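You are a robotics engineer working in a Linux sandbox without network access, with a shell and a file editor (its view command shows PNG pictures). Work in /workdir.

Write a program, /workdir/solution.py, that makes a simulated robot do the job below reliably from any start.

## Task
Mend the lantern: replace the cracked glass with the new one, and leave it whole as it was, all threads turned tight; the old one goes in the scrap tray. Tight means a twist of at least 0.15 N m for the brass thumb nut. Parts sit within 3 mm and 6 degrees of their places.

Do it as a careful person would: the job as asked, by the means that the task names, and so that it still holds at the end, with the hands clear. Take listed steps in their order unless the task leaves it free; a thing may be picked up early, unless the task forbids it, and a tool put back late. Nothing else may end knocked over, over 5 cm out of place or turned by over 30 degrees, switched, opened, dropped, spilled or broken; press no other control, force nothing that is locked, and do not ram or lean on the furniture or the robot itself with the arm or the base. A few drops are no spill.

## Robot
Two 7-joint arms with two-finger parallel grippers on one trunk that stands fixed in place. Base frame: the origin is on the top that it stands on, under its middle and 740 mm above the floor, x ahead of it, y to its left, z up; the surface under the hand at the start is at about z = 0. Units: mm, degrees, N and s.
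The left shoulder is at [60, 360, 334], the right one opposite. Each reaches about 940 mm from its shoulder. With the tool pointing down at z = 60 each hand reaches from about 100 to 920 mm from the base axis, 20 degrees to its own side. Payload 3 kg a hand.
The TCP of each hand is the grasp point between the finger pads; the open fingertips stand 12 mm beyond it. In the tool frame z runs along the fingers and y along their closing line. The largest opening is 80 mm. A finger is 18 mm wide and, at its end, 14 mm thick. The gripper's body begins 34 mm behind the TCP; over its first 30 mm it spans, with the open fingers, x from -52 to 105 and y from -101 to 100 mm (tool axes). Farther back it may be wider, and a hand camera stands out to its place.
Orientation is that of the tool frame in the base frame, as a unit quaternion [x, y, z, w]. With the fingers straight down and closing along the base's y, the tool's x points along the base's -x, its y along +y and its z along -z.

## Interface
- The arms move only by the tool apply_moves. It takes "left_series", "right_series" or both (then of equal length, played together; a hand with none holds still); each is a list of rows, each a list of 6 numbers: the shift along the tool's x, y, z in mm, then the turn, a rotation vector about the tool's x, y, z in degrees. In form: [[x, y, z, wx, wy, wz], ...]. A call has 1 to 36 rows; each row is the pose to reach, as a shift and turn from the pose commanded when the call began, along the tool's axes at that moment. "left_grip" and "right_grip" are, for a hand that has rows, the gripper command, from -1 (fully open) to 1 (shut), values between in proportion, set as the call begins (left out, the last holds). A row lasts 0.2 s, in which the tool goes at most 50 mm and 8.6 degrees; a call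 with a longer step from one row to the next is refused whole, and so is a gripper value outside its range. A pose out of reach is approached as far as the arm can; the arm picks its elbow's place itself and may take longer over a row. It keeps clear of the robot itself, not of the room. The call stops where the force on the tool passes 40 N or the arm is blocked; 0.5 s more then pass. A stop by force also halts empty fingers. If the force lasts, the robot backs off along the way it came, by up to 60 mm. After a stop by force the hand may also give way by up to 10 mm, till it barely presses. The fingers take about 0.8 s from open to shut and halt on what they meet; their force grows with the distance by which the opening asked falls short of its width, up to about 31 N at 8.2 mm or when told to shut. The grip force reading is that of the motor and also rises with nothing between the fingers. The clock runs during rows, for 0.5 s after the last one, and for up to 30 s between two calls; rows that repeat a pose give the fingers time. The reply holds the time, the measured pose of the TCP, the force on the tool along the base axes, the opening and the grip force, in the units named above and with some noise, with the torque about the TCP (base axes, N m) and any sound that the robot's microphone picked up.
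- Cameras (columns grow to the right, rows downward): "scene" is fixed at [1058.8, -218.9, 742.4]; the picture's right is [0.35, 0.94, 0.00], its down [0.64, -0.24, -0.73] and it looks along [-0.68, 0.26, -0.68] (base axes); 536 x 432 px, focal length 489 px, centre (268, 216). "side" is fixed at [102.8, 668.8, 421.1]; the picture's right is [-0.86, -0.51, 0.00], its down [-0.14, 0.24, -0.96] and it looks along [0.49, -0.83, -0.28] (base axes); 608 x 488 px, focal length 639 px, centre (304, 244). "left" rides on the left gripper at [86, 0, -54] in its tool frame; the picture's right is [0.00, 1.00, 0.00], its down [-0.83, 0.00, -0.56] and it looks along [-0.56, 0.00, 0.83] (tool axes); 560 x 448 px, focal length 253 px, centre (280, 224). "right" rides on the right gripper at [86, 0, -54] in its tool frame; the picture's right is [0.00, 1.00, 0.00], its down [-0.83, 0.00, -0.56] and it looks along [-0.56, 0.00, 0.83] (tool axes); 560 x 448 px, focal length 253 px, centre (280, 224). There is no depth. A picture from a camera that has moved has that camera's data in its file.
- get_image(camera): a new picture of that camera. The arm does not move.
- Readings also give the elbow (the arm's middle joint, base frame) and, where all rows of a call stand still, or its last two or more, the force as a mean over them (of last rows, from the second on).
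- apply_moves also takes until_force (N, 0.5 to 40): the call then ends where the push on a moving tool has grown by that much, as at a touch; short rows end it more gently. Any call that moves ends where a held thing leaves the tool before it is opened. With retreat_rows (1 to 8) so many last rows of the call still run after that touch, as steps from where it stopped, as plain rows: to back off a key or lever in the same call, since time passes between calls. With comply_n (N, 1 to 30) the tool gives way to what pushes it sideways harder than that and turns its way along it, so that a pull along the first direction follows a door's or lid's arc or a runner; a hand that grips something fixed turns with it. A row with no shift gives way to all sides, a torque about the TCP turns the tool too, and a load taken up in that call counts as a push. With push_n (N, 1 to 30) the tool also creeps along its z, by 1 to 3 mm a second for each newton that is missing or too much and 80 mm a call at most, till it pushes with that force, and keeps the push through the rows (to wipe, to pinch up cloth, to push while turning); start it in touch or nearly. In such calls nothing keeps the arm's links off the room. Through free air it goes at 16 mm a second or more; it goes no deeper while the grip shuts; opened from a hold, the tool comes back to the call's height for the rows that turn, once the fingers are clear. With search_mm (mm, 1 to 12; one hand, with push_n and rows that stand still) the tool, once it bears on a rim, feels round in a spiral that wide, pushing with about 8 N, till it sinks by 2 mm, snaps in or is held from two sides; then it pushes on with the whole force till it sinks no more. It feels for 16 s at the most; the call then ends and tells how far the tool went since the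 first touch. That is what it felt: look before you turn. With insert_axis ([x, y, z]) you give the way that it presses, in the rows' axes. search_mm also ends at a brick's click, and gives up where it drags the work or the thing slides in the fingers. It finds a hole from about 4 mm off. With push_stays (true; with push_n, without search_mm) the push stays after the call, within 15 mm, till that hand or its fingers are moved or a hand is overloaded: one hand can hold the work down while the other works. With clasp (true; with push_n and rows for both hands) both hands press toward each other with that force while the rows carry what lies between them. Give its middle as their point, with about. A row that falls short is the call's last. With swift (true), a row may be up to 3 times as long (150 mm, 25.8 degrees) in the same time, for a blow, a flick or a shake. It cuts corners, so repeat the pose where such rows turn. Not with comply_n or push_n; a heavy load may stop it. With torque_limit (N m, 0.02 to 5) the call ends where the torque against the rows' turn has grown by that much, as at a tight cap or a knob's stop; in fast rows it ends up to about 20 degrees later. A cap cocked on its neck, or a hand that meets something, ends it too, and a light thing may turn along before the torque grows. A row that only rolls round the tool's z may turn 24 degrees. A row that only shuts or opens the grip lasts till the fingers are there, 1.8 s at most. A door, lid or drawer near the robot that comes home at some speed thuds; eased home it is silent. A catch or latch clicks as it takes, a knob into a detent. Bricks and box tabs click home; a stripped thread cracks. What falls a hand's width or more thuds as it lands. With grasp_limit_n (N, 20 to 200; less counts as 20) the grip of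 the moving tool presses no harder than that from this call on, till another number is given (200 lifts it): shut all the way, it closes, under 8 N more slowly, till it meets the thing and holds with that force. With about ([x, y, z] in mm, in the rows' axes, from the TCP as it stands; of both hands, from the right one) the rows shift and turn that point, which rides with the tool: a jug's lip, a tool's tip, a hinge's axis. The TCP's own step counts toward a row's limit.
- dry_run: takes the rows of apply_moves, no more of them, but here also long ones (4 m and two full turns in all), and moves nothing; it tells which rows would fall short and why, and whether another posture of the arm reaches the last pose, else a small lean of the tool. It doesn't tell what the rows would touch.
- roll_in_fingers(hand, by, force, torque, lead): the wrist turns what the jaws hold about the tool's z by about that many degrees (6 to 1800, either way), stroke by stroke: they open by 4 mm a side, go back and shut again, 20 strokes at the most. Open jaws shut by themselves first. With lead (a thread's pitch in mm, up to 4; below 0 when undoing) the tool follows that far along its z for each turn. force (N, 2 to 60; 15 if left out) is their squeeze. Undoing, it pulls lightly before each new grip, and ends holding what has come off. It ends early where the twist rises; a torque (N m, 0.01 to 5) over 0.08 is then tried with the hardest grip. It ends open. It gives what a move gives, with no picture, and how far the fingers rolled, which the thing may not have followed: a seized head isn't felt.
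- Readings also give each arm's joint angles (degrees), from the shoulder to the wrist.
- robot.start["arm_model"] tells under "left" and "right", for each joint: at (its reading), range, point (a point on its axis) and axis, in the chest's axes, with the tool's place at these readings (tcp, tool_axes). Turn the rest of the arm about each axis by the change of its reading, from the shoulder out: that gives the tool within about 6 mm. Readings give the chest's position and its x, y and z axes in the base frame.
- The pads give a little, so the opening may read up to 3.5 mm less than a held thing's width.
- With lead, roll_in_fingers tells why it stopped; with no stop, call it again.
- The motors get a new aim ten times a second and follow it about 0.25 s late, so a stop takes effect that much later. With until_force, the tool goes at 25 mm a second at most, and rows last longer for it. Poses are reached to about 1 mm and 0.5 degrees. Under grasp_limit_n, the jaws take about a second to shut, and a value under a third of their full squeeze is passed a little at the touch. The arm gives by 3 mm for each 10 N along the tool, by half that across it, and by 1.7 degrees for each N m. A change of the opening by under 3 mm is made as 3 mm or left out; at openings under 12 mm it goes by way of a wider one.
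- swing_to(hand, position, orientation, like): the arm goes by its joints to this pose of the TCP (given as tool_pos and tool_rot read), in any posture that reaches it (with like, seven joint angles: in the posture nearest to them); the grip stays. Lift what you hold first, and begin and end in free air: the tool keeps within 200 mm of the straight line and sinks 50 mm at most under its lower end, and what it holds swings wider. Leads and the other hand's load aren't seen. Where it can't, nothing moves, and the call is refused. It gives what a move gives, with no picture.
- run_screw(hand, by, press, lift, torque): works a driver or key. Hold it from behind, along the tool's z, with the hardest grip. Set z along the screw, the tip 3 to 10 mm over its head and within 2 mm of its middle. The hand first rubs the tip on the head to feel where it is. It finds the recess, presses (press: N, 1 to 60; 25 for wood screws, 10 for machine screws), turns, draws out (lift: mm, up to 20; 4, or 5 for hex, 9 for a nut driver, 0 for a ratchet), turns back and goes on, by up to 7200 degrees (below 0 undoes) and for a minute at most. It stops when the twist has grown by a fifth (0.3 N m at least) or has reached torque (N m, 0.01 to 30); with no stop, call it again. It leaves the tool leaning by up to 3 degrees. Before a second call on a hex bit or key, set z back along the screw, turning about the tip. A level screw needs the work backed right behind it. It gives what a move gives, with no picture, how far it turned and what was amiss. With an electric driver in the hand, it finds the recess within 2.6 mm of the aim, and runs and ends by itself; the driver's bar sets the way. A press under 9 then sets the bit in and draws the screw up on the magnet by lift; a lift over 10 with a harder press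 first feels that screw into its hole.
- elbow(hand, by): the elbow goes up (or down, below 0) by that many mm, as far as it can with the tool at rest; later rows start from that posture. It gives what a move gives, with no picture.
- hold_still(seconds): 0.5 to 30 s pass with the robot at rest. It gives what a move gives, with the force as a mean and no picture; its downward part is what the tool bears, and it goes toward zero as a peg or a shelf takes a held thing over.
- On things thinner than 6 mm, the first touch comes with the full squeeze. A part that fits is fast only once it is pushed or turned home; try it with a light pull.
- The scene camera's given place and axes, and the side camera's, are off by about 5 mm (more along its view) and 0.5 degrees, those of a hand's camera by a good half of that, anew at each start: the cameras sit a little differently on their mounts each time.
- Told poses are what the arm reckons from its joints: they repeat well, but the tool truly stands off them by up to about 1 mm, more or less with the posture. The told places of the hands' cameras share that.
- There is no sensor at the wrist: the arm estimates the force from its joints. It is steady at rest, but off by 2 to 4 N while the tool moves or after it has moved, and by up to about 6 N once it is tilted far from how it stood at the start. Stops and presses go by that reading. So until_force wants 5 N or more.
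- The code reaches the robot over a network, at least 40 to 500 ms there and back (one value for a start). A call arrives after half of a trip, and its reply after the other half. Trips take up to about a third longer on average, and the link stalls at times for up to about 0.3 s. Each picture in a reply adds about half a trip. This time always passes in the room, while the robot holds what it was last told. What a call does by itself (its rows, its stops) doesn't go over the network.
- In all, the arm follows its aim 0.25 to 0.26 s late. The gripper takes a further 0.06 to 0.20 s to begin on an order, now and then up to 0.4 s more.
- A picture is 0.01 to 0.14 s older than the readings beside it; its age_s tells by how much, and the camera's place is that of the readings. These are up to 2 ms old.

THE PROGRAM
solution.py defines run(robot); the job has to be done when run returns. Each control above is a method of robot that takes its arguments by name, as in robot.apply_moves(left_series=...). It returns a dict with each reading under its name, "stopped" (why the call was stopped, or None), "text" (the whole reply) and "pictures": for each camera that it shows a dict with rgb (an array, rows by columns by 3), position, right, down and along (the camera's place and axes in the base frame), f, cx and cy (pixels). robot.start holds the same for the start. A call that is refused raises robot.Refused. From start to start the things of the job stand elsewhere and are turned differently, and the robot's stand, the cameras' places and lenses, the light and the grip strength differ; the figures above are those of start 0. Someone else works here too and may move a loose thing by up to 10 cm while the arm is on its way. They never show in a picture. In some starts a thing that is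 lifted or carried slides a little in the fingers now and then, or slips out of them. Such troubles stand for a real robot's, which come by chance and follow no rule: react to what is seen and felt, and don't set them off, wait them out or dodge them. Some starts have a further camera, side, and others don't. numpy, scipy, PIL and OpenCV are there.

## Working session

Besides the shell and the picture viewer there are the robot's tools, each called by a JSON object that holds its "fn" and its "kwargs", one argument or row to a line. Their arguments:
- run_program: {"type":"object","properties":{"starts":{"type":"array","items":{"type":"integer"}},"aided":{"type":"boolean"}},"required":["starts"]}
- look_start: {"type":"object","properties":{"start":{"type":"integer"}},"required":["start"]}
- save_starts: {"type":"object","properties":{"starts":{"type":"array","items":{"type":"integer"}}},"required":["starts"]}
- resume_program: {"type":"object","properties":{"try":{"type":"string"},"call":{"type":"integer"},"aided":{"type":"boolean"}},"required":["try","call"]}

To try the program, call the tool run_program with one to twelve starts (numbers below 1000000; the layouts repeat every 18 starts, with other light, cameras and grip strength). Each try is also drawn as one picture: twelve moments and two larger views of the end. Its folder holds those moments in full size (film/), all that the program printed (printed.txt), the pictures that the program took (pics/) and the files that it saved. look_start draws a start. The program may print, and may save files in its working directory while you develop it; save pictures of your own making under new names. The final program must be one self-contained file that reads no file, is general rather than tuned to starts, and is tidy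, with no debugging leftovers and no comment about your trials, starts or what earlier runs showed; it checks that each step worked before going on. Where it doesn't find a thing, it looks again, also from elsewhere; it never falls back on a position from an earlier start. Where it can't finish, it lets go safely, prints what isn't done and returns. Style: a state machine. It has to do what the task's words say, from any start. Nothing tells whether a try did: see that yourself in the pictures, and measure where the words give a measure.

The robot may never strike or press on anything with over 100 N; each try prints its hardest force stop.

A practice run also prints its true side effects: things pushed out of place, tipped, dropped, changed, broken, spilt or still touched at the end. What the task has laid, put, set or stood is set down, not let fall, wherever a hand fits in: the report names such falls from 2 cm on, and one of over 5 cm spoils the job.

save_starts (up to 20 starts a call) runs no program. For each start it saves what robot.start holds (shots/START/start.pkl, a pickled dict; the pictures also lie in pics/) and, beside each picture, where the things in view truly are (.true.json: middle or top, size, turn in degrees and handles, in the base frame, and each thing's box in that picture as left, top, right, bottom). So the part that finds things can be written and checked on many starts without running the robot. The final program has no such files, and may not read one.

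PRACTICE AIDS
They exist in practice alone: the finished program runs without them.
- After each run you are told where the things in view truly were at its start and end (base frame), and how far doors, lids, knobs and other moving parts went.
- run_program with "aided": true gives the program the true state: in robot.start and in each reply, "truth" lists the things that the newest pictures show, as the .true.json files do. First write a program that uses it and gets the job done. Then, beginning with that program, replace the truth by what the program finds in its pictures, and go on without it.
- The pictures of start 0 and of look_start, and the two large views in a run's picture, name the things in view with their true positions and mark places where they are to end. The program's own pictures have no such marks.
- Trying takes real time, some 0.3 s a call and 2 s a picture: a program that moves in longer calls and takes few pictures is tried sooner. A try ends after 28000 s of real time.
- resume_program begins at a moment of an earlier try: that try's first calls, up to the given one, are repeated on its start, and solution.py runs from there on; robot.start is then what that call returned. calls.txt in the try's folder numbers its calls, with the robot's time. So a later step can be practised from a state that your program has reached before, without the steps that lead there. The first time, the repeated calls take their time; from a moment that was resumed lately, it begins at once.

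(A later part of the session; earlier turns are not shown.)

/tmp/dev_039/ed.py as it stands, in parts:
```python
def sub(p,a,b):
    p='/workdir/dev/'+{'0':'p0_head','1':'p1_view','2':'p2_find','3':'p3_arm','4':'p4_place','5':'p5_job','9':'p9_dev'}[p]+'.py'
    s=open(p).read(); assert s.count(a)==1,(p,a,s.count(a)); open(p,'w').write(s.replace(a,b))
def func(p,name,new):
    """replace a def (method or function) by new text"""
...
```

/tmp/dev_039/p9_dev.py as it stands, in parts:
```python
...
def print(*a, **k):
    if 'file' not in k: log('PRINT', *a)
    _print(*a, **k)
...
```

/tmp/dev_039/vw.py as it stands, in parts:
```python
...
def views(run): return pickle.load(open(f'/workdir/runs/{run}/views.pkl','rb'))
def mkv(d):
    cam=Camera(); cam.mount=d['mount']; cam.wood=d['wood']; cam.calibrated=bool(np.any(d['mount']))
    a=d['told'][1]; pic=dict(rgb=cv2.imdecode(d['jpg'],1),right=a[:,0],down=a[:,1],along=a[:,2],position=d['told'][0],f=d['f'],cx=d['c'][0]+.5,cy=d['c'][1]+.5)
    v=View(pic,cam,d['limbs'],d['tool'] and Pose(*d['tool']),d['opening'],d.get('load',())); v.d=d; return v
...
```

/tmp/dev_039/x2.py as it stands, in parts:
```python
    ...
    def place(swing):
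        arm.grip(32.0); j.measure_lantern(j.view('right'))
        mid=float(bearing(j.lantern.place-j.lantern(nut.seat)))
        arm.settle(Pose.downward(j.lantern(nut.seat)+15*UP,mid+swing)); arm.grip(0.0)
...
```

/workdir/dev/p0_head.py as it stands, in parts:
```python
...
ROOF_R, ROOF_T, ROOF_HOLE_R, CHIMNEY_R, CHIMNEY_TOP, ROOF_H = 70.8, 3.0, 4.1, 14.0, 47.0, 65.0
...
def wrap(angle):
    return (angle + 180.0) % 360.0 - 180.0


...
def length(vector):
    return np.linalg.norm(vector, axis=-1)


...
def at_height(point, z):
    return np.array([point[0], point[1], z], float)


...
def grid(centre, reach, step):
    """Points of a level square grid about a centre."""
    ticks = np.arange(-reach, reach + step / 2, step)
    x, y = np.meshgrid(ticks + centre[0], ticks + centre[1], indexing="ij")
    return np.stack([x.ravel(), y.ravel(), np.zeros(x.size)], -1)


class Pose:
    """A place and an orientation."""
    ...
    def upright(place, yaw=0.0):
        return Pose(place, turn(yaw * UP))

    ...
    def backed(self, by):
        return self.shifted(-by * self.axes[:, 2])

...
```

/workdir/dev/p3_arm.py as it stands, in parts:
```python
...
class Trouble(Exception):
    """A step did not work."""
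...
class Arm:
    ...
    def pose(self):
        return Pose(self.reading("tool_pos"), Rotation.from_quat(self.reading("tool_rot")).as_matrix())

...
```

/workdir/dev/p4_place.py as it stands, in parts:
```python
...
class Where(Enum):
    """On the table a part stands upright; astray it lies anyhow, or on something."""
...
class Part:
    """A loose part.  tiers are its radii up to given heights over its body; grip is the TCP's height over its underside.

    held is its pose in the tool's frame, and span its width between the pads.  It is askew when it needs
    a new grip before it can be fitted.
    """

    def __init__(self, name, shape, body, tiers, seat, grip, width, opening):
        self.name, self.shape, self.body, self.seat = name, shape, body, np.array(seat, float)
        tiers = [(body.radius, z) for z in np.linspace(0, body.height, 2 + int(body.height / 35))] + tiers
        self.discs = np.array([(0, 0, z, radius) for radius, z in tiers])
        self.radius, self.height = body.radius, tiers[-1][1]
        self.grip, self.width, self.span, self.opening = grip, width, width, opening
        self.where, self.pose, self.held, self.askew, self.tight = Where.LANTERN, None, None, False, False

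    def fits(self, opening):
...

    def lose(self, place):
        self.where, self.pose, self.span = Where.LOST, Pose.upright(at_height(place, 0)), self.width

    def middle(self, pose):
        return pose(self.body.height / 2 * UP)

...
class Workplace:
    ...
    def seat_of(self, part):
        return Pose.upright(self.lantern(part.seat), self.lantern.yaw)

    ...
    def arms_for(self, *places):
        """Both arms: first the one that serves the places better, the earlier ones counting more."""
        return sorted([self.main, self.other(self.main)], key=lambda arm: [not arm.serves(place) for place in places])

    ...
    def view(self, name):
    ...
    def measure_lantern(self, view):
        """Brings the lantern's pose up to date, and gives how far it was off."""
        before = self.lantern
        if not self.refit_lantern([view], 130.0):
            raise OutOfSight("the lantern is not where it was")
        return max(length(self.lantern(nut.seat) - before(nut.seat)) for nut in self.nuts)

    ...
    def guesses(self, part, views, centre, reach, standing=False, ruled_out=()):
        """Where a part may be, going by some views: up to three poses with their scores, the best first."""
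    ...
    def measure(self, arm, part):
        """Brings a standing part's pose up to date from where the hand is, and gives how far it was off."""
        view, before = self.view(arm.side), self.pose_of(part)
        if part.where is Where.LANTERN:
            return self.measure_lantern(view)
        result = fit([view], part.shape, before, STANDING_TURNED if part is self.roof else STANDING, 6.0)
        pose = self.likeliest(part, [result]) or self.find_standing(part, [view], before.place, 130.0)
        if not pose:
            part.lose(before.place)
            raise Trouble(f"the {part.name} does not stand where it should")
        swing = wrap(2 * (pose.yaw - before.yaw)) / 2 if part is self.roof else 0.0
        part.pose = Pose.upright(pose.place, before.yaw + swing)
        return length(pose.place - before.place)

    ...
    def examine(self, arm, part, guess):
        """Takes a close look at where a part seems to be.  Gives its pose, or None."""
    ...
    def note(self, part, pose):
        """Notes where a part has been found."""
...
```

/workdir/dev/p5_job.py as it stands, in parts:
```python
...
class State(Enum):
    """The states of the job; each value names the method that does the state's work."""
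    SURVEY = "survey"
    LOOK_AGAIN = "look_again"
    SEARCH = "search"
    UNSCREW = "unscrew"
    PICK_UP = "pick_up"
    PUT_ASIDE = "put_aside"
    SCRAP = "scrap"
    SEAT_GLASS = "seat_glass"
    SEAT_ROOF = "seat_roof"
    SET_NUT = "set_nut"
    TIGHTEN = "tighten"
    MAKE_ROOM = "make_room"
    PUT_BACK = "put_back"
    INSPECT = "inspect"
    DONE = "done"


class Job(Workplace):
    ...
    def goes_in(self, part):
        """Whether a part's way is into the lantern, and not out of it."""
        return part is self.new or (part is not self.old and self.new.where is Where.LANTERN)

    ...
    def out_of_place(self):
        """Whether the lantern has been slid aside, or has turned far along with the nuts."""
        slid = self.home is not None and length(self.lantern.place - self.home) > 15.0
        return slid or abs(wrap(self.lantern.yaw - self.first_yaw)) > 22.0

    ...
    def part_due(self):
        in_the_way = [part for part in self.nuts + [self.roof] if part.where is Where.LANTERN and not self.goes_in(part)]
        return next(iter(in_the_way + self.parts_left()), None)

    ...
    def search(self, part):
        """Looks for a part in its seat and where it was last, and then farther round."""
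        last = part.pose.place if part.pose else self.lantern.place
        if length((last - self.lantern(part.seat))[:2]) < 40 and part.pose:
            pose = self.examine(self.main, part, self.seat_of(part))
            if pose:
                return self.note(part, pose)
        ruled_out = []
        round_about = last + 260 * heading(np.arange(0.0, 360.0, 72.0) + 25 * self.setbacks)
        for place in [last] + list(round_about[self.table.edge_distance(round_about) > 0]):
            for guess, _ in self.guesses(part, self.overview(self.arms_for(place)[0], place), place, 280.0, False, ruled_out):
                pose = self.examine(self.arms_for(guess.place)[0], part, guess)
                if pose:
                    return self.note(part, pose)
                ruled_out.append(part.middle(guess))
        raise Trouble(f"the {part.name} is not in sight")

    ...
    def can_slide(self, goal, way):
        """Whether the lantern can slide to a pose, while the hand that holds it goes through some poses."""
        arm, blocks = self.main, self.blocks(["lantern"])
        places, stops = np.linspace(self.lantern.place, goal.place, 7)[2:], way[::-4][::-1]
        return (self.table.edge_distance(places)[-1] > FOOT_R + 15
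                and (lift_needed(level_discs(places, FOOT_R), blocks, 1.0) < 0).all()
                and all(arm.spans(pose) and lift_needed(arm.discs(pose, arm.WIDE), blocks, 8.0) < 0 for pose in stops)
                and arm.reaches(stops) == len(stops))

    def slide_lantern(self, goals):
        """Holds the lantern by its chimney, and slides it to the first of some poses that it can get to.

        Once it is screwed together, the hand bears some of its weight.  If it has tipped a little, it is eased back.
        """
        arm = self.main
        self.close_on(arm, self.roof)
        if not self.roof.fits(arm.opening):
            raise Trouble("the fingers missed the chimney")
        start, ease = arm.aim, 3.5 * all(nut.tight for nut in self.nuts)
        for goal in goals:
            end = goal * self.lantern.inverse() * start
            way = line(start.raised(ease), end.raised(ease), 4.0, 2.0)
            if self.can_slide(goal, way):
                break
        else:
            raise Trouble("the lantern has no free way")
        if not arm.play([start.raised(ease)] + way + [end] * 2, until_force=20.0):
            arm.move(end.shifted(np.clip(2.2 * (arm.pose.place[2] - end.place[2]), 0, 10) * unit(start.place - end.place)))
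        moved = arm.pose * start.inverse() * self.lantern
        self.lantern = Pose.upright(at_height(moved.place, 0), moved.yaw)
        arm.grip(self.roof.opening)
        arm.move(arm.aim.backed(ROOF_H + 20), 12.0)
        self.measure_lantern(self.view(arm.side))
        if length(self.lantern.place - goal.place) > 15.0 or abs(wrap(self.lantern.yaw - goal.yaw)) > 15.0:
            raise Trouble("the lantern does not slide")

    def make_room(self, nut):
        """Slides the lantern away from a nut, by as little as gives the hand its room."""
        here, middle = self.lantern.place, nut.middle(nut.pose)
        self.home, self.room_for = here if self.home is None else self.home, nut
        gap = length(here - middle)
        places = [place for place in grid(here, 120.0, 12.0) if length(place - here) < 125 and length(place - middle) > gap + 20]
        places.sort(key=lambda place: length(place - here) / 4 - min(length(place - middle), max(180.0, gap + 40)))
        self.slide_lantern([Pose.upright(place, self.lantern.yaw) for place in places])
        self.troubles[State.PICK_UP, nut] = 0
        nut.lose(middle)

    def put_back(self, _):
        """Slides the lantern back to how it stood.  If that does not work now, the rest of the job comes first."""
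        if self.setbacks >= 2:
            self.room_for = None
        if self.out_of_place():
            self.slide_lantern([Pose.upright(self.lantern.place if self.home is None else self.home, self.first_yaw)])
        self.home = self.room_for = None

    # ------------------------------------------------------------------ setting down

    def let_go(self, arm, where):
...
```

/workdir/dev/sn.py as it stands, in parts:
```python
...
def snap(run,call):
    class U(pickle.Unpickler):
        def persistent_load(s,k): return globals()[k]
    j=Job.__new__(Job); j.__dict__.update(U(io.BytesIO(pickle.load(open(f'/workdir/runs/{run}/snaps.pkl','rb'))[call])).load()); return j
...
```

```bash
cd /workdir; cat dev/sn.py; cat dev/ed.py; cat dev/vw.py | head -40
```

```text
import sys; sys.path.insert(0,"/workdir/dev")
from vw import *
import io
def snap(run,call):
    class U(pickle.Unpickler):
        def persistent_load(s,k): return globals()[k]
    j=Job.__new__(Job); j.__dict__.update(U(io.BytesIO(pickle.load(open(f'/workdir/runs/{run}/snaps.pkl','rb'))[call])).load()); return j
class Stop(Exception): pass
def offline(j):
    j.readings={f"{a.side}_{k}":v for a in j.arms for k,v in (("grip_width",(a.load.span if a.load else 80.0)),("tool_pos",a.aim.place),("tool_rot",Rotation.from_matrix(a.aim.axes).as_quat()))}
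    for a in j.arms: a.readings=j.readings
    return _offline(j)
def _offline(j):
    """dry runs always succeed; the first move raises Stop(path)"""
    for a in j.arms:
        a.reaches=lambda poses:len(poses); a.raise_elbow=lambda:None
        def play(poses,*x,a=a,**k): raise Stop(a.side,poses)
        a.play=play; a.park=lambda p,a=a:setattr(a,'parked',p)
def sub(p,a,b):
    p='/workdir/dev/'+{'0':'p0_head','1':'p1_view','2':'p2_find','3':'p3_arm','4':'p4_place','5':'p5_job','9':'p9_dev'}[p]+'.py'
    s=open(p).read(); assert s.count(a)==1,(p,a,s.count(a)); open(p,'w').write(s.replace(a,b))
def func(p,name,new):
    """replace a def (method or function) by new text"""
    import re
    p='/workdir/dev/'+{'0':'p0_head','1':'p1_view','2':'p2_find','3':'p3_arm','4':'p4_place','5':'p5_job','9':'p9_dev'}[p]+'.py'
    L=open(p).read().split('\n'); I=[i for i,l in enumerate(L) if re.match(r'\s*def '+name+r'\(',l)]; assert len(I)==1,(name,I)
    i=I[0]; ind=len(L[i])-len(L[i].lstrip()); k=i+1
    while k<len(L) and (not L[k].strip() or len(L[k])-len(L[k].lstrip())>ind): k+=1
    while not L[k-1].strip(): k-=1
    if new.strip(): L[i:k]=new.strip('\n').split('\n')
    else: L[i:k+1]=[]
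    open(p,'w').write('\n'.join(L))
import sys,pickle,glob; sys.path.insert(0,'/workdir/dev')
from mont import *
exec(''.join(open(f).read() for f in sorted(glob.glob('/workdir/dev/p[0-8]_*.py'))))
np.set_printoptions(precision=1,suppress=True,linewidth=200)
def views(run): return pickle.load(open(f'/workdir/runs/{run}/views.pkl','rb'))
def mkv(d):
    cam=Camera(); cam.mount=d['mount']; cam.wood=d['wood']; cam.calibrated=bool(np.any(d['mount']))
    a=d['told'][1]; pic=dict(rgb=cv2.imdecode(d['jpg'],1),right=a[:,0],down=a[:,1],along=a[:,2],position=d['told'][0],f=d['f'],cx=d['c'][0]+.5,cy=d['c'][1]+.5)
    v=View(pic,cam,d['limbs'],d['tool'] and Pose(*d['tool']),d['opening'],d.get('load',())); v.d=d; return v
def tr(d,name): return [x for x in d['truth'] or [] if x['name']==name]
def draw(v,shape=None,pose=None,k=2,reach=2.0,box=None):
    im=cv2.resize((v.rgb*(0.6+0.4*v.map('open')[...,None])).astype('u1'),None,fx=k,fy=k,interpolation=cv2.INTER_CUBIC)
    if shape:
        e=find_edges(v,shape,pose,None,reach)
        if e:
            P=v.project(pose(e[0])); ok=e[3]&(abs(((P-e[1])*e[2]).sum(-1))<e[4])
            for p,q,o,f in zip(P,e[1],ok,e[3]):
                cv2.circle(im,tuple(((p+.5)*k).astype(int)),1,(0,255,0) if o else (255,0,0) if f else (0,0,255),-1)
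    return im if box is None else im[box[1]*k:box[3]*k,box[0]*k:box[2]*k]
```

```bash
cd /workdir; cat dev/p2_find.py | sed -n 1,262p
```

```text
# ---------------------------------------------------------------------------------- finding things

WORK_CENTRE, WORK_REACH = np.array([350.0, 0.0, 0.0]), 700.0


def best_place(score, centre, reach, step, yaws=(0.0,), allowed=None):
    """The allowed upright pose with the highest score(places, yaw): on a grid, then on a finer one."""
    best = (0.0, at_height(centre, 0), 0.0)
    places, yaw_step = grid(centre, reach, step), (yaws[1] - yaws[0] if len(yaws) > 1 else 0.0)
    for _ in range(2):
        places = places[allowed(places)] if allowed else places
        for yaw in yaws if len(places) else ():
            values = score(places, yaw)
            if values.max() > best[0]:
                best = (float(values.max()), places[values.argmax()], float(yaw))
        places = grid(best[1], step, step / 4)
        yaws = np.unique(best[2] + yaw_step * np.linspace(-1, 1, 9))
    return Pose.upright(best[1], best[2]), best[0]


def toward_eye(view, places, radius, z, angles):
    """Points round each place, at the given angles from the side that faces the camera."""
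    return places[:, None] + radius * heading(bearing(view.eye().place - places)[:, None] + angles) + z * UP


def find_lantern(views, centre=WORK_CENTRE, reach=WORK_REACH):
    """The closed lantern: a copper disc of the roof's size with the dark foot showing beneath it."""
    def score(places, _):
        total = 0.0
        for view in views:
            inside = share([view], "is copper", places[:, None] + ring(58, NUT_SEAT, 20))[0]
            outside = share([view], "is copper", places[:, None] + ring(90, NUT_SEAT, 20))[0]
            foot = share([view], "is dark", toward_eye(view, places, 62, 12, np.linspace(-40, 40, 6)))[0]
            total = total + (inside - outside).clip(0) * (0.25 + 0.75 * foot)
        return total
    return best_place(score, centre, reach, 10.0)


def find_foot(views, centre, reach):
    """The lantern in any state, by its dark foot with the table round it."""
    def score(places, _):
        total = 0.0
        for view in views:
            side = np.linspace(-70, 70, 12)
            inside = share([view], "is dark", toward_eye(view, places, 64, 12, side))[0]
            outside = share([view], "is dark", toward_eye(view, places, 82, 0, side))[0]
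            total = total + (inside - outside).clip(0)
        return total / len(views)
    return best_place(score, centre, reach, 6.0)


def find_rod_line(views, place):
    """The yaw (of two opposite ones) at which both nuts show on the closed lantern."""
    yaws = np.arange(0.0, 180.0, 1.0)
    patch = np.concatenate([ring(radius, NUT_SEAT + NUT_H, 6) for radius in (3.5, 7.0)])
    values = sum(share(views, "is brass", at_height(place, 0) + side * ROD_OFFSET * heading(yaws)[:, None] + patch)[0]
                 for side in (-1, 1))
    return float(yaws[ndimage.gaussian_filter1d(values, 2.0, mode="wrap").argmax()])


def rectangle(half_x, half_y, z, count):
    """Points along the sides of a rectangle, short of its corners."""
    t, one = np.linspace(-0.8, 0.8, count), np.ones(count)
    sides = np.concatenate([np.c_[t, one], np.c_[t, -one], np.c_[one, t], np.c_[-one, t]])
    return np.c_[sides * [half_x, half_y], np.full(len(sides), z)]


def find_tray(views, centre, reach, allowed):
    """A grey rectangle of the tray's size with the table round it."""
    x, y = TRAY_SIZE[0] / 2, TRAY_SIZE[1] / 2
    inside = np.r_[rectangle(x - 9, y - 9, TRAY_H, 4), rectangle(x / 2, y / 2, 20, 2)]
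    outside = np.r_[rectangle(x + 12, y + 12, TRAY_H, 4), rectangle(x + 12, y + 12, 0, 4)]

    def score(places, yaw):
        spin = Pose.upright(np.zeros(3), yaw)
        grey, seen = share(views, "is grey", places[:, None] + spin(inside))
        return grey * share(views, "is wood", places[:, None] + spin(outside))[0] * seen
    return best_place(score, centre, reach, 14.0, np.arange(0.0, 180.0, 20.0), allowed)


def trim_tray(views, rough):
    """The tray's pose more closely, by its outline: just within that, both its rim and its floor are grey."""
    margins = np.array([-6.0, -3.0, -1.0, 1.0, 3.0, 6.0])
    ends = np.array([[rectangle(TRAY_SIZE[0] / 2 + by, TRAY_SIZE[1] / 2 + by, z, 5) for by in margins] for z in (0.0, TRAY_H)])

    def score(places, yaw):
        points = places[:, None, None, None] + Pose.upright(np.zeros(3), yaw)(ends)
        outside = sum(view.read("grey or not", view.project(points)).min(1).mean(-1) @ np.sign(margins) for view in views)
        return 1.0 - outside - 0.002 * (length(places - rough.place) + abs(yaw - rough.yaw))
    fits = [best_place(score, rough.place, 12.0, 3.0, rough.yaw + quarter + np.arange(-9.0, 10.0, 3.0)) for quarter in (0, 90)]
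    return max(fits, key=lambda found: found[1])[0]


def find_leaflet(views, lantern, table):
    """The leaning sheet, by its white border and the table before it but not under it.  It faces along its own -y."""
    width, depth, height = LEAFLET_SIZE

    def face(across, up):
        across, up = np.broadcast_arrays(across, up)
        return np.stack([across * width / 2, (up - 0.5) * depth, up * height], -1)

    along, rising = np.linspace(-0.9, 0.9, 8), np.linspace(0.1, 0.9, 5)
    inside = np.r_[face(along, 0.05), face(-0.93, rising), face(0.93, rising), face(along[::2], 0.5)]
    before = face(along, 0.0) - [0, 14, 0]
    beside = np.r_[face(-1.08, rising), face(1.08, rising)]
    under = rectangle(width / 2 - 12, depth / 2 - 12, 0, 8)

    def score(places, yaw):
        spin = Pose.upright(np.zeros(3), yaw)
        fronts = [view for view in views if (view.eye().place - lantern.place) @ spin([0, -height, depth]) > 0]
        faces_lantern = (lantern.place - places) @ spin.axes[:, 1] < -depth / 2 - FOOT_R
        values = np.zeros(len(places))
        if fronts and faces_lantern.any():
            chosen = places[faces_lantern, None]
            white, seen = share(fronts, "is paper", chosen + spin(inside))
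            values[faces_lantern] = ((white - 0.6 * share(fronts, "is paper", chosen + spin(beside))[0]).clip(0)
                                     * share(fronts, "is wood", chosen + spin(before))[0] * seen
                                     * (1 - table.bare(chosen + spin(under)).mean(-1)) ** 2)
        return values
    return best_place(score, lantern.place, 420.0, 12.0, np.arange(0.0, 360.0, 5.0))


# A loose part is found by a cylinder, its body.  score(view, middles, axes) tells how well guesses at the
# body's middle and axis fit a view, and how much of each is in sight.  tilts are those to try, 0 first.
Body = namedtuple("Body", "radius height score tilts step")


def silhouette(view, middles, axes, radius, height):
    """Points inside the outlines of cylinders, and points close round them."""
    angles, gap = np.radians(np.arange(15.0, 360.0, 30.0))[:, None], 3.0 + radius / 8
    rays = unit(middles - view.eye().place)
    across = unit(np.cross(rays, axes))
    outward = across * np.cos(angles) + np.cross(rays, across) * np.sin(angles)
    along = dot(outward, axes)
    rim = height / 2 * (3 * along).clip(-1, 1) * axes + radius * unit(outward - along * axes)
    return (middles + np.concatenate([0.45 * rim, 0.85 * rim], 1),
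            middles + np.concatenate([rim + gap / 2 * outward, rim + 2 * gap * outward], 1))


def metal_body(name, radius, height, tilts, step):
    """A body of one metal.  Paper round it speaks for a mere picture of it on the leaflet."""
    def score(view, middles, axes):
        inside, outside = silhouette(view, middles, axes, radius, height)
        value, seen = share([view], name, inside)
        return value - share([view], name, outside)[0] - 0.6 * share([view], "is paper", outside)[0], seen
    return Body(radius, height, score, tilts, step)


def pale_rings(view, middles, axes, rings):
    """A score for a glass by thin pale rings: each by its distance from the middle toward the eye, and its arc."""
    rays = unit(middles - view.eye().place)
    axes = -axes * np.sign(dot(rays, axes))
    near = -unit(rays - dot(rays, axes) * axes)
    on, beside = [], []
    for offset, radius, arc in rings:
        angles = np.radians(np.linspace(-arc, arc, 10))[:, None]
        radial = near * np.cos(angles) + np.cross(axes, near) * np.sin(angles)
        on.append(middles + offset * axes + radius * radial)
        beside.append(middles + (offset - 9) * axes + (radius + 8) * radial)
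    streak, seen = share([view], "streak", np.concatenate(on, 1))
    return streak - share([view], "streak", np.concatenate(beside, 1))[0], seen


def clear_glass(view, middles, axes):
    band = np.mean(GLASS_BANDS[1]) - GLASS_H / 2
    value, seen = pale_rings(view, middles, axes, ((-band, GLASS_R, 80), (band, GLASS_R, 80), (GLASS_H / 2, GLASS_R - 2, 160)))
    paper = share([view], "is paper", silhouette(view, middles, axes, GLASS_R, GLASS_H)[1][:, 12:])[0]
    return 1.8 * value * (1 - 0.8 * paper), seen


def smoky_glass(view, middles, axes):
    inside, outside = silhouette(view, middles, axes, GLASS_R, GLASS_H)
    value, seen = share([view], "is smoky", inside)
    lip = pale_rings(view, middles, axes, ((GLASS_H / 2, GLASS_R - 2, 160),))[0]
    return 0.8 * (value - share([view], "is smoky", outside)[0]) + 0.6 * lip, seen


NUT_BODY = metal_body("is brass", NUT_R, NUT_H, (0, 90), 6.0)
ROOF_BODY = metal_body("is copper", ROOF_R, ROOF_T, (0, 15, 42, 42, 42, 70), 12.0)
NEW_BODY = Body(GLASS_R, GLASS_H, clear_glass, (0, 30, 65, 90, 90, 90, 90), 5.0)
OLD_BODY = Body(GLASS_R, GLASS_H, smoky_glass, (0, 30, 65, 90, 90, 90, 90), 9.0)


def find_body(views, body, places, supports, allowed, standing):
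    """Likely poses of a body with their scores, the best first: guessed at the places, then improved step by step.

    supports are the heights of what it may lie on at each place; standing keeps it upright on the table.
    """
    def resting(axes):
        return body.radius * length(axes[..., :2]) + body.height / 2 * abs(axes[..., 2])

    def rate(middles, axes):
        sights = np.array([body.score(view, middles[:, None], axes[:, None]) for view in views])
        return (sights[:, 0] * sights[:, 1]).sum(0) / np.maximum(sights[:, 1].sum(0), 0.6 * len(views)) * allowed(middles)

    chance, guesses = np.random.default_rng(0), []
    for tilt in np.radians(body.tilts[:1] if standing else body.tilts):
        axes = np.sin(tilt) * heading(chance.uniform(0, 360, len(places))) + np.cos(tilt) * UP
        heights = resting(axes) + (not standing) * supports * chance.uniform(-1, 2, len(places)).clip(0, 1)
        middles = places + heights[:, None] * UP
        values = rate(middles, axes)
        guesses += [(middles[i], axes[i]) for i in np.argsort(-values)[:40 if standing else 14]]
    middles, axes = np.swapaxes(guesses, 0, 1)
    for spread in (1.0, 0.7, 0.5, 0.35, 0.25, 0.15, 0.1):
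        steps = chance.normal(0, spread, (2, len(middles), 24, 3)) * (np.arange(24) > 0)[:, None]
        axes = unit(axes[:, None] + (not standing) * 0.2 * steps[0])
        middles = middles[:, None] + body.step * steps[1] * (1, 1, not standing)
        middles[..., 2] = np.maximum(middles[..., 2], resting(axes))
        values = rate(middles.reshape(-1, 3), axes.reshape(-1, 3)).reshape(-1, 24)
        best = np.arange(len(values)), values.argmax(-1)
        middles, axes, values = middles[best], axes[best], values[best]
    found = []
    for i in np.argsort(-values):
        if all(length(middles[i] - pose(body.height / 2 * UP)) > body.radius for pose, _ in found):
            found.append((Pose.tipped(middles[i], axes[i] * np.sign(axes[i, 2])).backed(body.height / 2), float(values[i])))
    return found


def hole_radius(view, pose):
    """How wide the hole looks in the face that a nut has on top at a pose."""
    points = grid((0, 0), 7.0, 0.25)
    out, dark = length(points), view.read("dark", view.project(pose(points + NUT_H * UP)))
    face = np.median(dark[(out > 5) & (out < 7)])
    return 5 * np.sqrt(np.mean(abs(dark - face)[out < 5] > (np.percentile(dark[out < 3], 80) - face) / 2))


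class TableMap:
    """Where two views or more show bare table, and how far places are from its edge.  The robot's feet stand on it too."""
    REACH, STEP = 650.0, 5.0

    def __init__(self, views, centre, feet):
        self.centre, self.corner, self.feet, self.votes = centre, centre[:2] - self.REACH, feet, 0
        self.wood = self.to_edge = None
        self.add(views)

    def add(self, views):
        places = grid(self.centre, self.REACH, self.STEP)
        side = int(round(np.sqrt(len(places))))
        for view in views:
            self.votes += ndimage.uniform_filter(share([view], "is wood", places[:, None])[0].reshape(side, side), 5) > 0.55
        self.wood = ndimage.binary_opening(self.votes >= 2, iterations=3)
        labels, count = ndimage.label(self.wood)
        if count:
            self.wood = labels == np.bincount(labels[self.wood]).argmax()
        hull, cells = np.zeros((side, side), np.uint8), np.r_[np.argwhere(self.wood), self.cells(self.feet)]
        cv2.fillConvexPoly(hull, cv2.convexHull(cells[:, ::-1].astype(np.int32)), 1)
        self.to_edge = ndimage.distance_transform_edt(np.pad(hull, 1))[1:-1, 1:-1] * self.STEP

    def cells(self, places):
        return np.round((np.asarray(places)[..., :2] - self.corner) / self.STEP).astype(int)

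    def lookup(self, table, places):
        cells = self.cells(places).clip(0, len(table) - 1)
        return table[cells[..., 0], cells[..., 1]]

    def edge_distance(self, places):
        return self.lookup(self.to_edge, places)

    def bare(self, places):
        return self.lookup(self.wood, places)
```

```bash
cd /workdir; cat > /tmp/t1.py <<'E'
from sn import *
j=snap('040_start403',494); V=views('040_start403')
for ids in ([68,69,70],[80,81,82]):
    vs=[mkv(V[i]) for i in ids]
    for st,reach in ((True,130.),(True,280.),(False,280.),(False,60.)):
        print(ids,st,reach,[(j.old.middle(p).round(),round(p.tilt),round(s,2)) for p,s in j.guesses(j.old,vs,j.old.pose.place,reach,st)])
import cv2
ims=[cv2.imdecode(V[i]['jpg'],1)[...,::-1] for i in (66,67,68,69)]
cv2.imwrite('/workdir/v/a.png',np.vstack([np.hstack(ims[:2]),np.hstack(ims[2:])]))
E
cd dev && PYTHONPATH=. python3 /tmp/t1.py
```

```text
Traceback (most recent call last):
  File "/tmp/t1.py", line 1, in <module>
    from sn import *
  File "/workdir/dev/sn.py", line 2, in <module>
    from vw import *
  File "/workdir/dev/vw.py", line 3, in <module>
    exec(''.join(open(f).read() for f in sorted(glob.glob('/workdir/dev/p[0-8]_*.py'))))
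    ~~~~^^^^^^^^^^^^^^^^^^^^^^^^^^^^^^^^^^^^^^^^^^^^^^^^^^^^^^^^^^^^^^^^^^^^^^^^^^^^^^^^
  File "<string>", line 13, in <module>
ModuleNotFoundError: No module named 'cv2'
```

View /workdir/v/a.png

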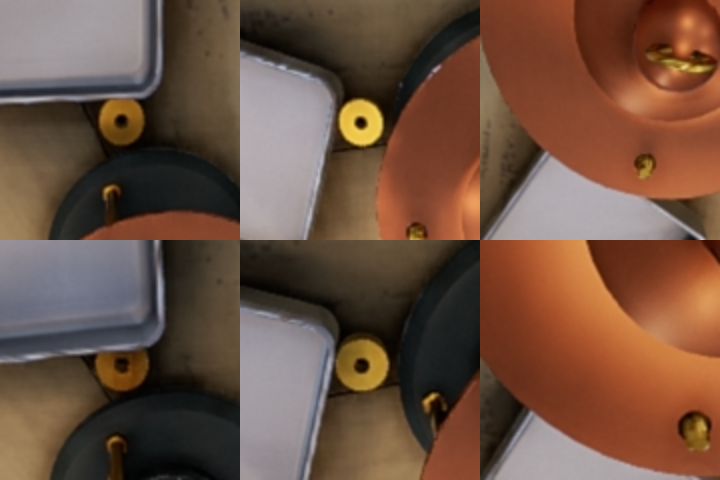

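```bash
cd /workdir; sed -i '1i import sys; sys.path.insert(0,"/workdir/dev")' /tmp/t1.py; python3 /tmp/t1.py
```

```text
[68, 69, 70] True 130.0 [(array([380., 281.,  55.]), 0, 0.46), (array([277., 279.,  55.]), 0, 0.4), (array([293., 312.,  55.]), 0, 0.34)]
[68, 69, 70] True 280.0 [(array([380., 281.,  55.]), 0, 0.46), (array([278., 279.,  55.]), 0, 0.4), (array([253., 266.,  55.]), 0, 0.34)]
[68, 69, 70] False 280.0 [(array([258., 280.,  35.]), 84, 0.56), (array([280., 298.,  37.]), 80, 0.51), (array([264., 283.,  62.]), 34, 0.46)]
[68, 69, 70] False 60.0 [(array([398., 239.,  57.]), 66, 0.5), (array([281., 278.,  39.]), 90, 0.46), (array([380., 281.,  56.]), 1, 0.46)]
[80, 81, 82] True 130.0 [(array([428., 199.,  55.]), 0, 0.5), (array([260., 268.,  55.]), 0, 0.5), (array([298., 323.,  55.]), 0, 0.34)]
[80, 81, 82] True 280.0 [(array([260., 268.,  55.]), 0, 0.5), (array([428., 199.,  55.]), 0, 0.5), (array([379., 281.,  55.]), 0, 0.37)]
[80, 81, 82] False 280.0 [(array([279., 293., 103.]), 84, 0.58), (array([276., 294.,  45.]), 86, 0.57), (array([256., 271.,  75.]), 10, 0.55)]
[80, 81, 82] False 60.0 [(array([432., 198.,  57.]), 3, 0.5), (array([426., 200.,  97.]), 2, 0.5), (array([293., 271.,  35.]), 82, 0.47)]
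```

View /workdir/v/a.png

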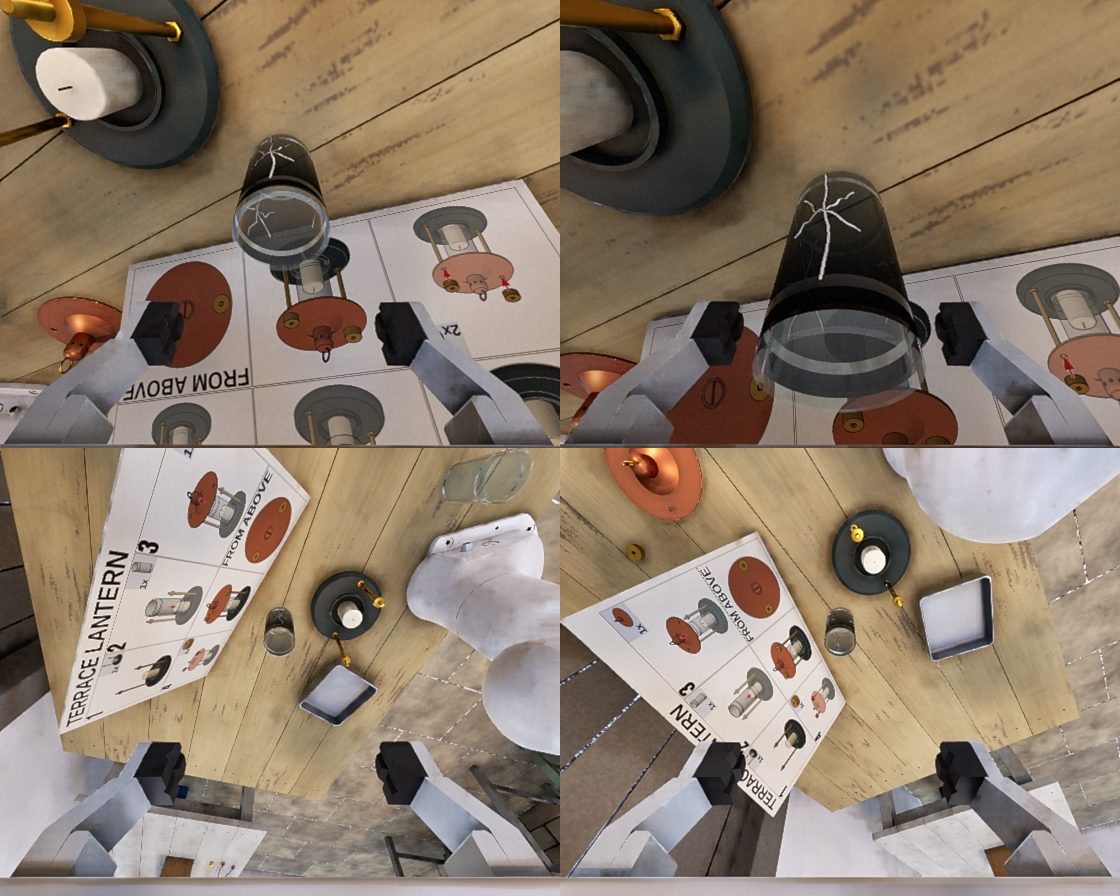

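```bash
cd /workdir; cp -r dev /tmp/dev_040; cat > /tmp/e.py <<'E'
import sys; sys.path.insert(0,'/workdir/dev')
from ed import *
# order
sub('5','''        in_the_way = [part for part in self.nuts + [self.roof] if part.where is Where.LANTERN and not self.goes_in(part)]
''','''        """The part to work on next.  The first nut, which is harder to get at, comes off last and goes on first."""
        in_the_way = [part for part in self.nuts[::-1] + [self.roof] if part.where is Where.LANTERN and not self.goes_in(part)]
''')
# search where it stood
sub('4','''    held is its pose in the tool's frame, and span its width between the pads.  It is askew when it needs
    a new grip before it can be fitted.
''','''    held is its pose in the tool's frame, and span its width between the pads.  It is askew when it needs
    a new grip before it can be fitted.  fell tells of a lost part whether it may lie anyhow, and on anything.
''')
sub('4','''        self.where, self.pose, self.held, self.askew, self.tight = Where.LANTERN, None, None, False, False
''','''        self.where, self.pose, self.held = Where.LANTERN, None, None
        self.askew, self.tight, self.fell = False, False, True
''')
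sub('4','''    def lose(self, place):
        self.where, self.pose, self.span = Where.LOST, Pose.upright(at_height(place, 0)), self.width
''','''    def lose(self, place, fell=True):
        self.where, self.pose, self.span, self.fell = Where.LOST, Pose.upright(at_height(place, 0)), self.width, fell
''')
sub('4','''            part.lose(before.place)
''','''            part.lose(before.place, fell=False)
''')
sub('5','''        """Looks for a part in its seat and where it was last, and then farther round."""
        last = part.pose.place if part.pose else self.lantern.place
        if length((last - self.lantern(part.seat))[:2]) < 40 and part.pose:
            pose = self.examine(self.main, part, self.seat_of(part))
            if pose:
                return self.note(part, pose)
''','''        """Looks for a part in its seat or where it stood, then round where it was last, and then farther off."""
        last = part.pose.place if part.pose else self.lantern.place
        if part.pose and length((last - self.lantern(part.seat))[:2]) < 40:
            pose = self.examine(self.main, part, self.seat_of(part))
        else:
            pose = None if part.fell else self.examine(self.arms_for(last)[0], part, part.pose)
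        if pose:
            return self.note(part, pose)
''')
# slides
sub('5','''        """Whether the lantern can slide to a pose, while the hand that holds it goes through some poses."""''',
'''        """Whether the lantern can slide to a pose, while the hand that holds it goes through some poses and then withdraws."""''')
sub('5','''        places, stops = np.linspace(self.lantern.place, goal.place, 7)[2:], way[::-4][::-1]
''','''        places, stops = np.linspace(self.lantern.place, goal.place, 7)[2:], way[::-4][::-1] + [way[-1].backed(ROOF_H + 20)]
''')
sub('5','''        self.measure_lantern(self.view(arm.side))
        if length(self.lantern.place - goal.place) > 15.0 or abs(wrap(self.lantern.yaw - goal.yaw)) > 15.0:
            raise Trouble("the lantern does not slide")
''','''        self.measure_lantern(self.view(arm.side))
''')
func('5','make_room','''
    def make_room(self, nut):
        """Slides the lantern away from a nut, by as little as gives the hand its room, and never far from its own place."""
        here, middle = self.lantern.place, nut.middle(nut.pose)
        self.home, self.room_for = here if self.home is None else self.home, nut
        gap, places = length(here - middle), grid(self.home, 120.0, 12.0)
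        places = list(places[(length(places - self.home) < 125) & (length(places - middle) > gap + 20)])
        places.sort(key=lambda place: length(place - here) / 4 - min(length(place - middle), max(180.0, gap + 40)))
        self.slide_lantern([Pose.upright(place, self.lantern.yaw) for place in places])
        if length(self.lantern.place - middle) < gap + 10:
            raise Trouble("the lantern does not slide")
        self.troubles[State.PICK_UP, nut] = 0
        nut.lose(middle, fell=False)
''')
sub('5','''self.first_yaw)])
        self.home = self.room_for = None
''','''self.first_yaw)])
        if self.out_of_place():
            raise Trouble("the lantern is not back in its place")
        self.home = self.room_for = None
''')
E
python3 /tmp/e.py && python3 dev/build.py final && python3 dev/lint.py; cat dev/build.py | head -30
```

```text
2283 lines
unknown attrs ['support']
unused attrs []
long lines []
"""build.py final | dev [stop=STATE] [resume=TRY:CALL] [exp=file]"""
import sys,glob,pickle
src=''.join(open(f).read() for f in sorted(glob.glob('/workdir/dev/p[0-8]_*.py')))
if sys.argv[1]!='final':
    o=dict(a.split('=') for a in sys.argv[2:]); R=None
    if 'resume' in o:
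        t,c=o['resume'].split(':'); R=(int(c),pickle.load(open(f'/workdir/runs/{t}/snaps.pkl','rb'))[int(c)])
    src+=open('/workdir/dev/p9_dev.py').read()+f"\nSTOP_AT={o.get('stop')!r}\nRESUME={R!r}\nDROP={o.get('drop',0)}\nMAXDROPS={o.get('maxdrops',2)}\nDROPWHAT={o.get('what','.')!r}\n"+(open(o['exp']).read() if 'exp' in o else '')
compile(src,'s','exec'); open('/workdir/solution.py','w').write(src); print(len(src.split('\n')),'lines')
```

```bash
cd /workdir; python3 dev/build.py dev exp=dev/x10.py
```

```text
2454 lines
```

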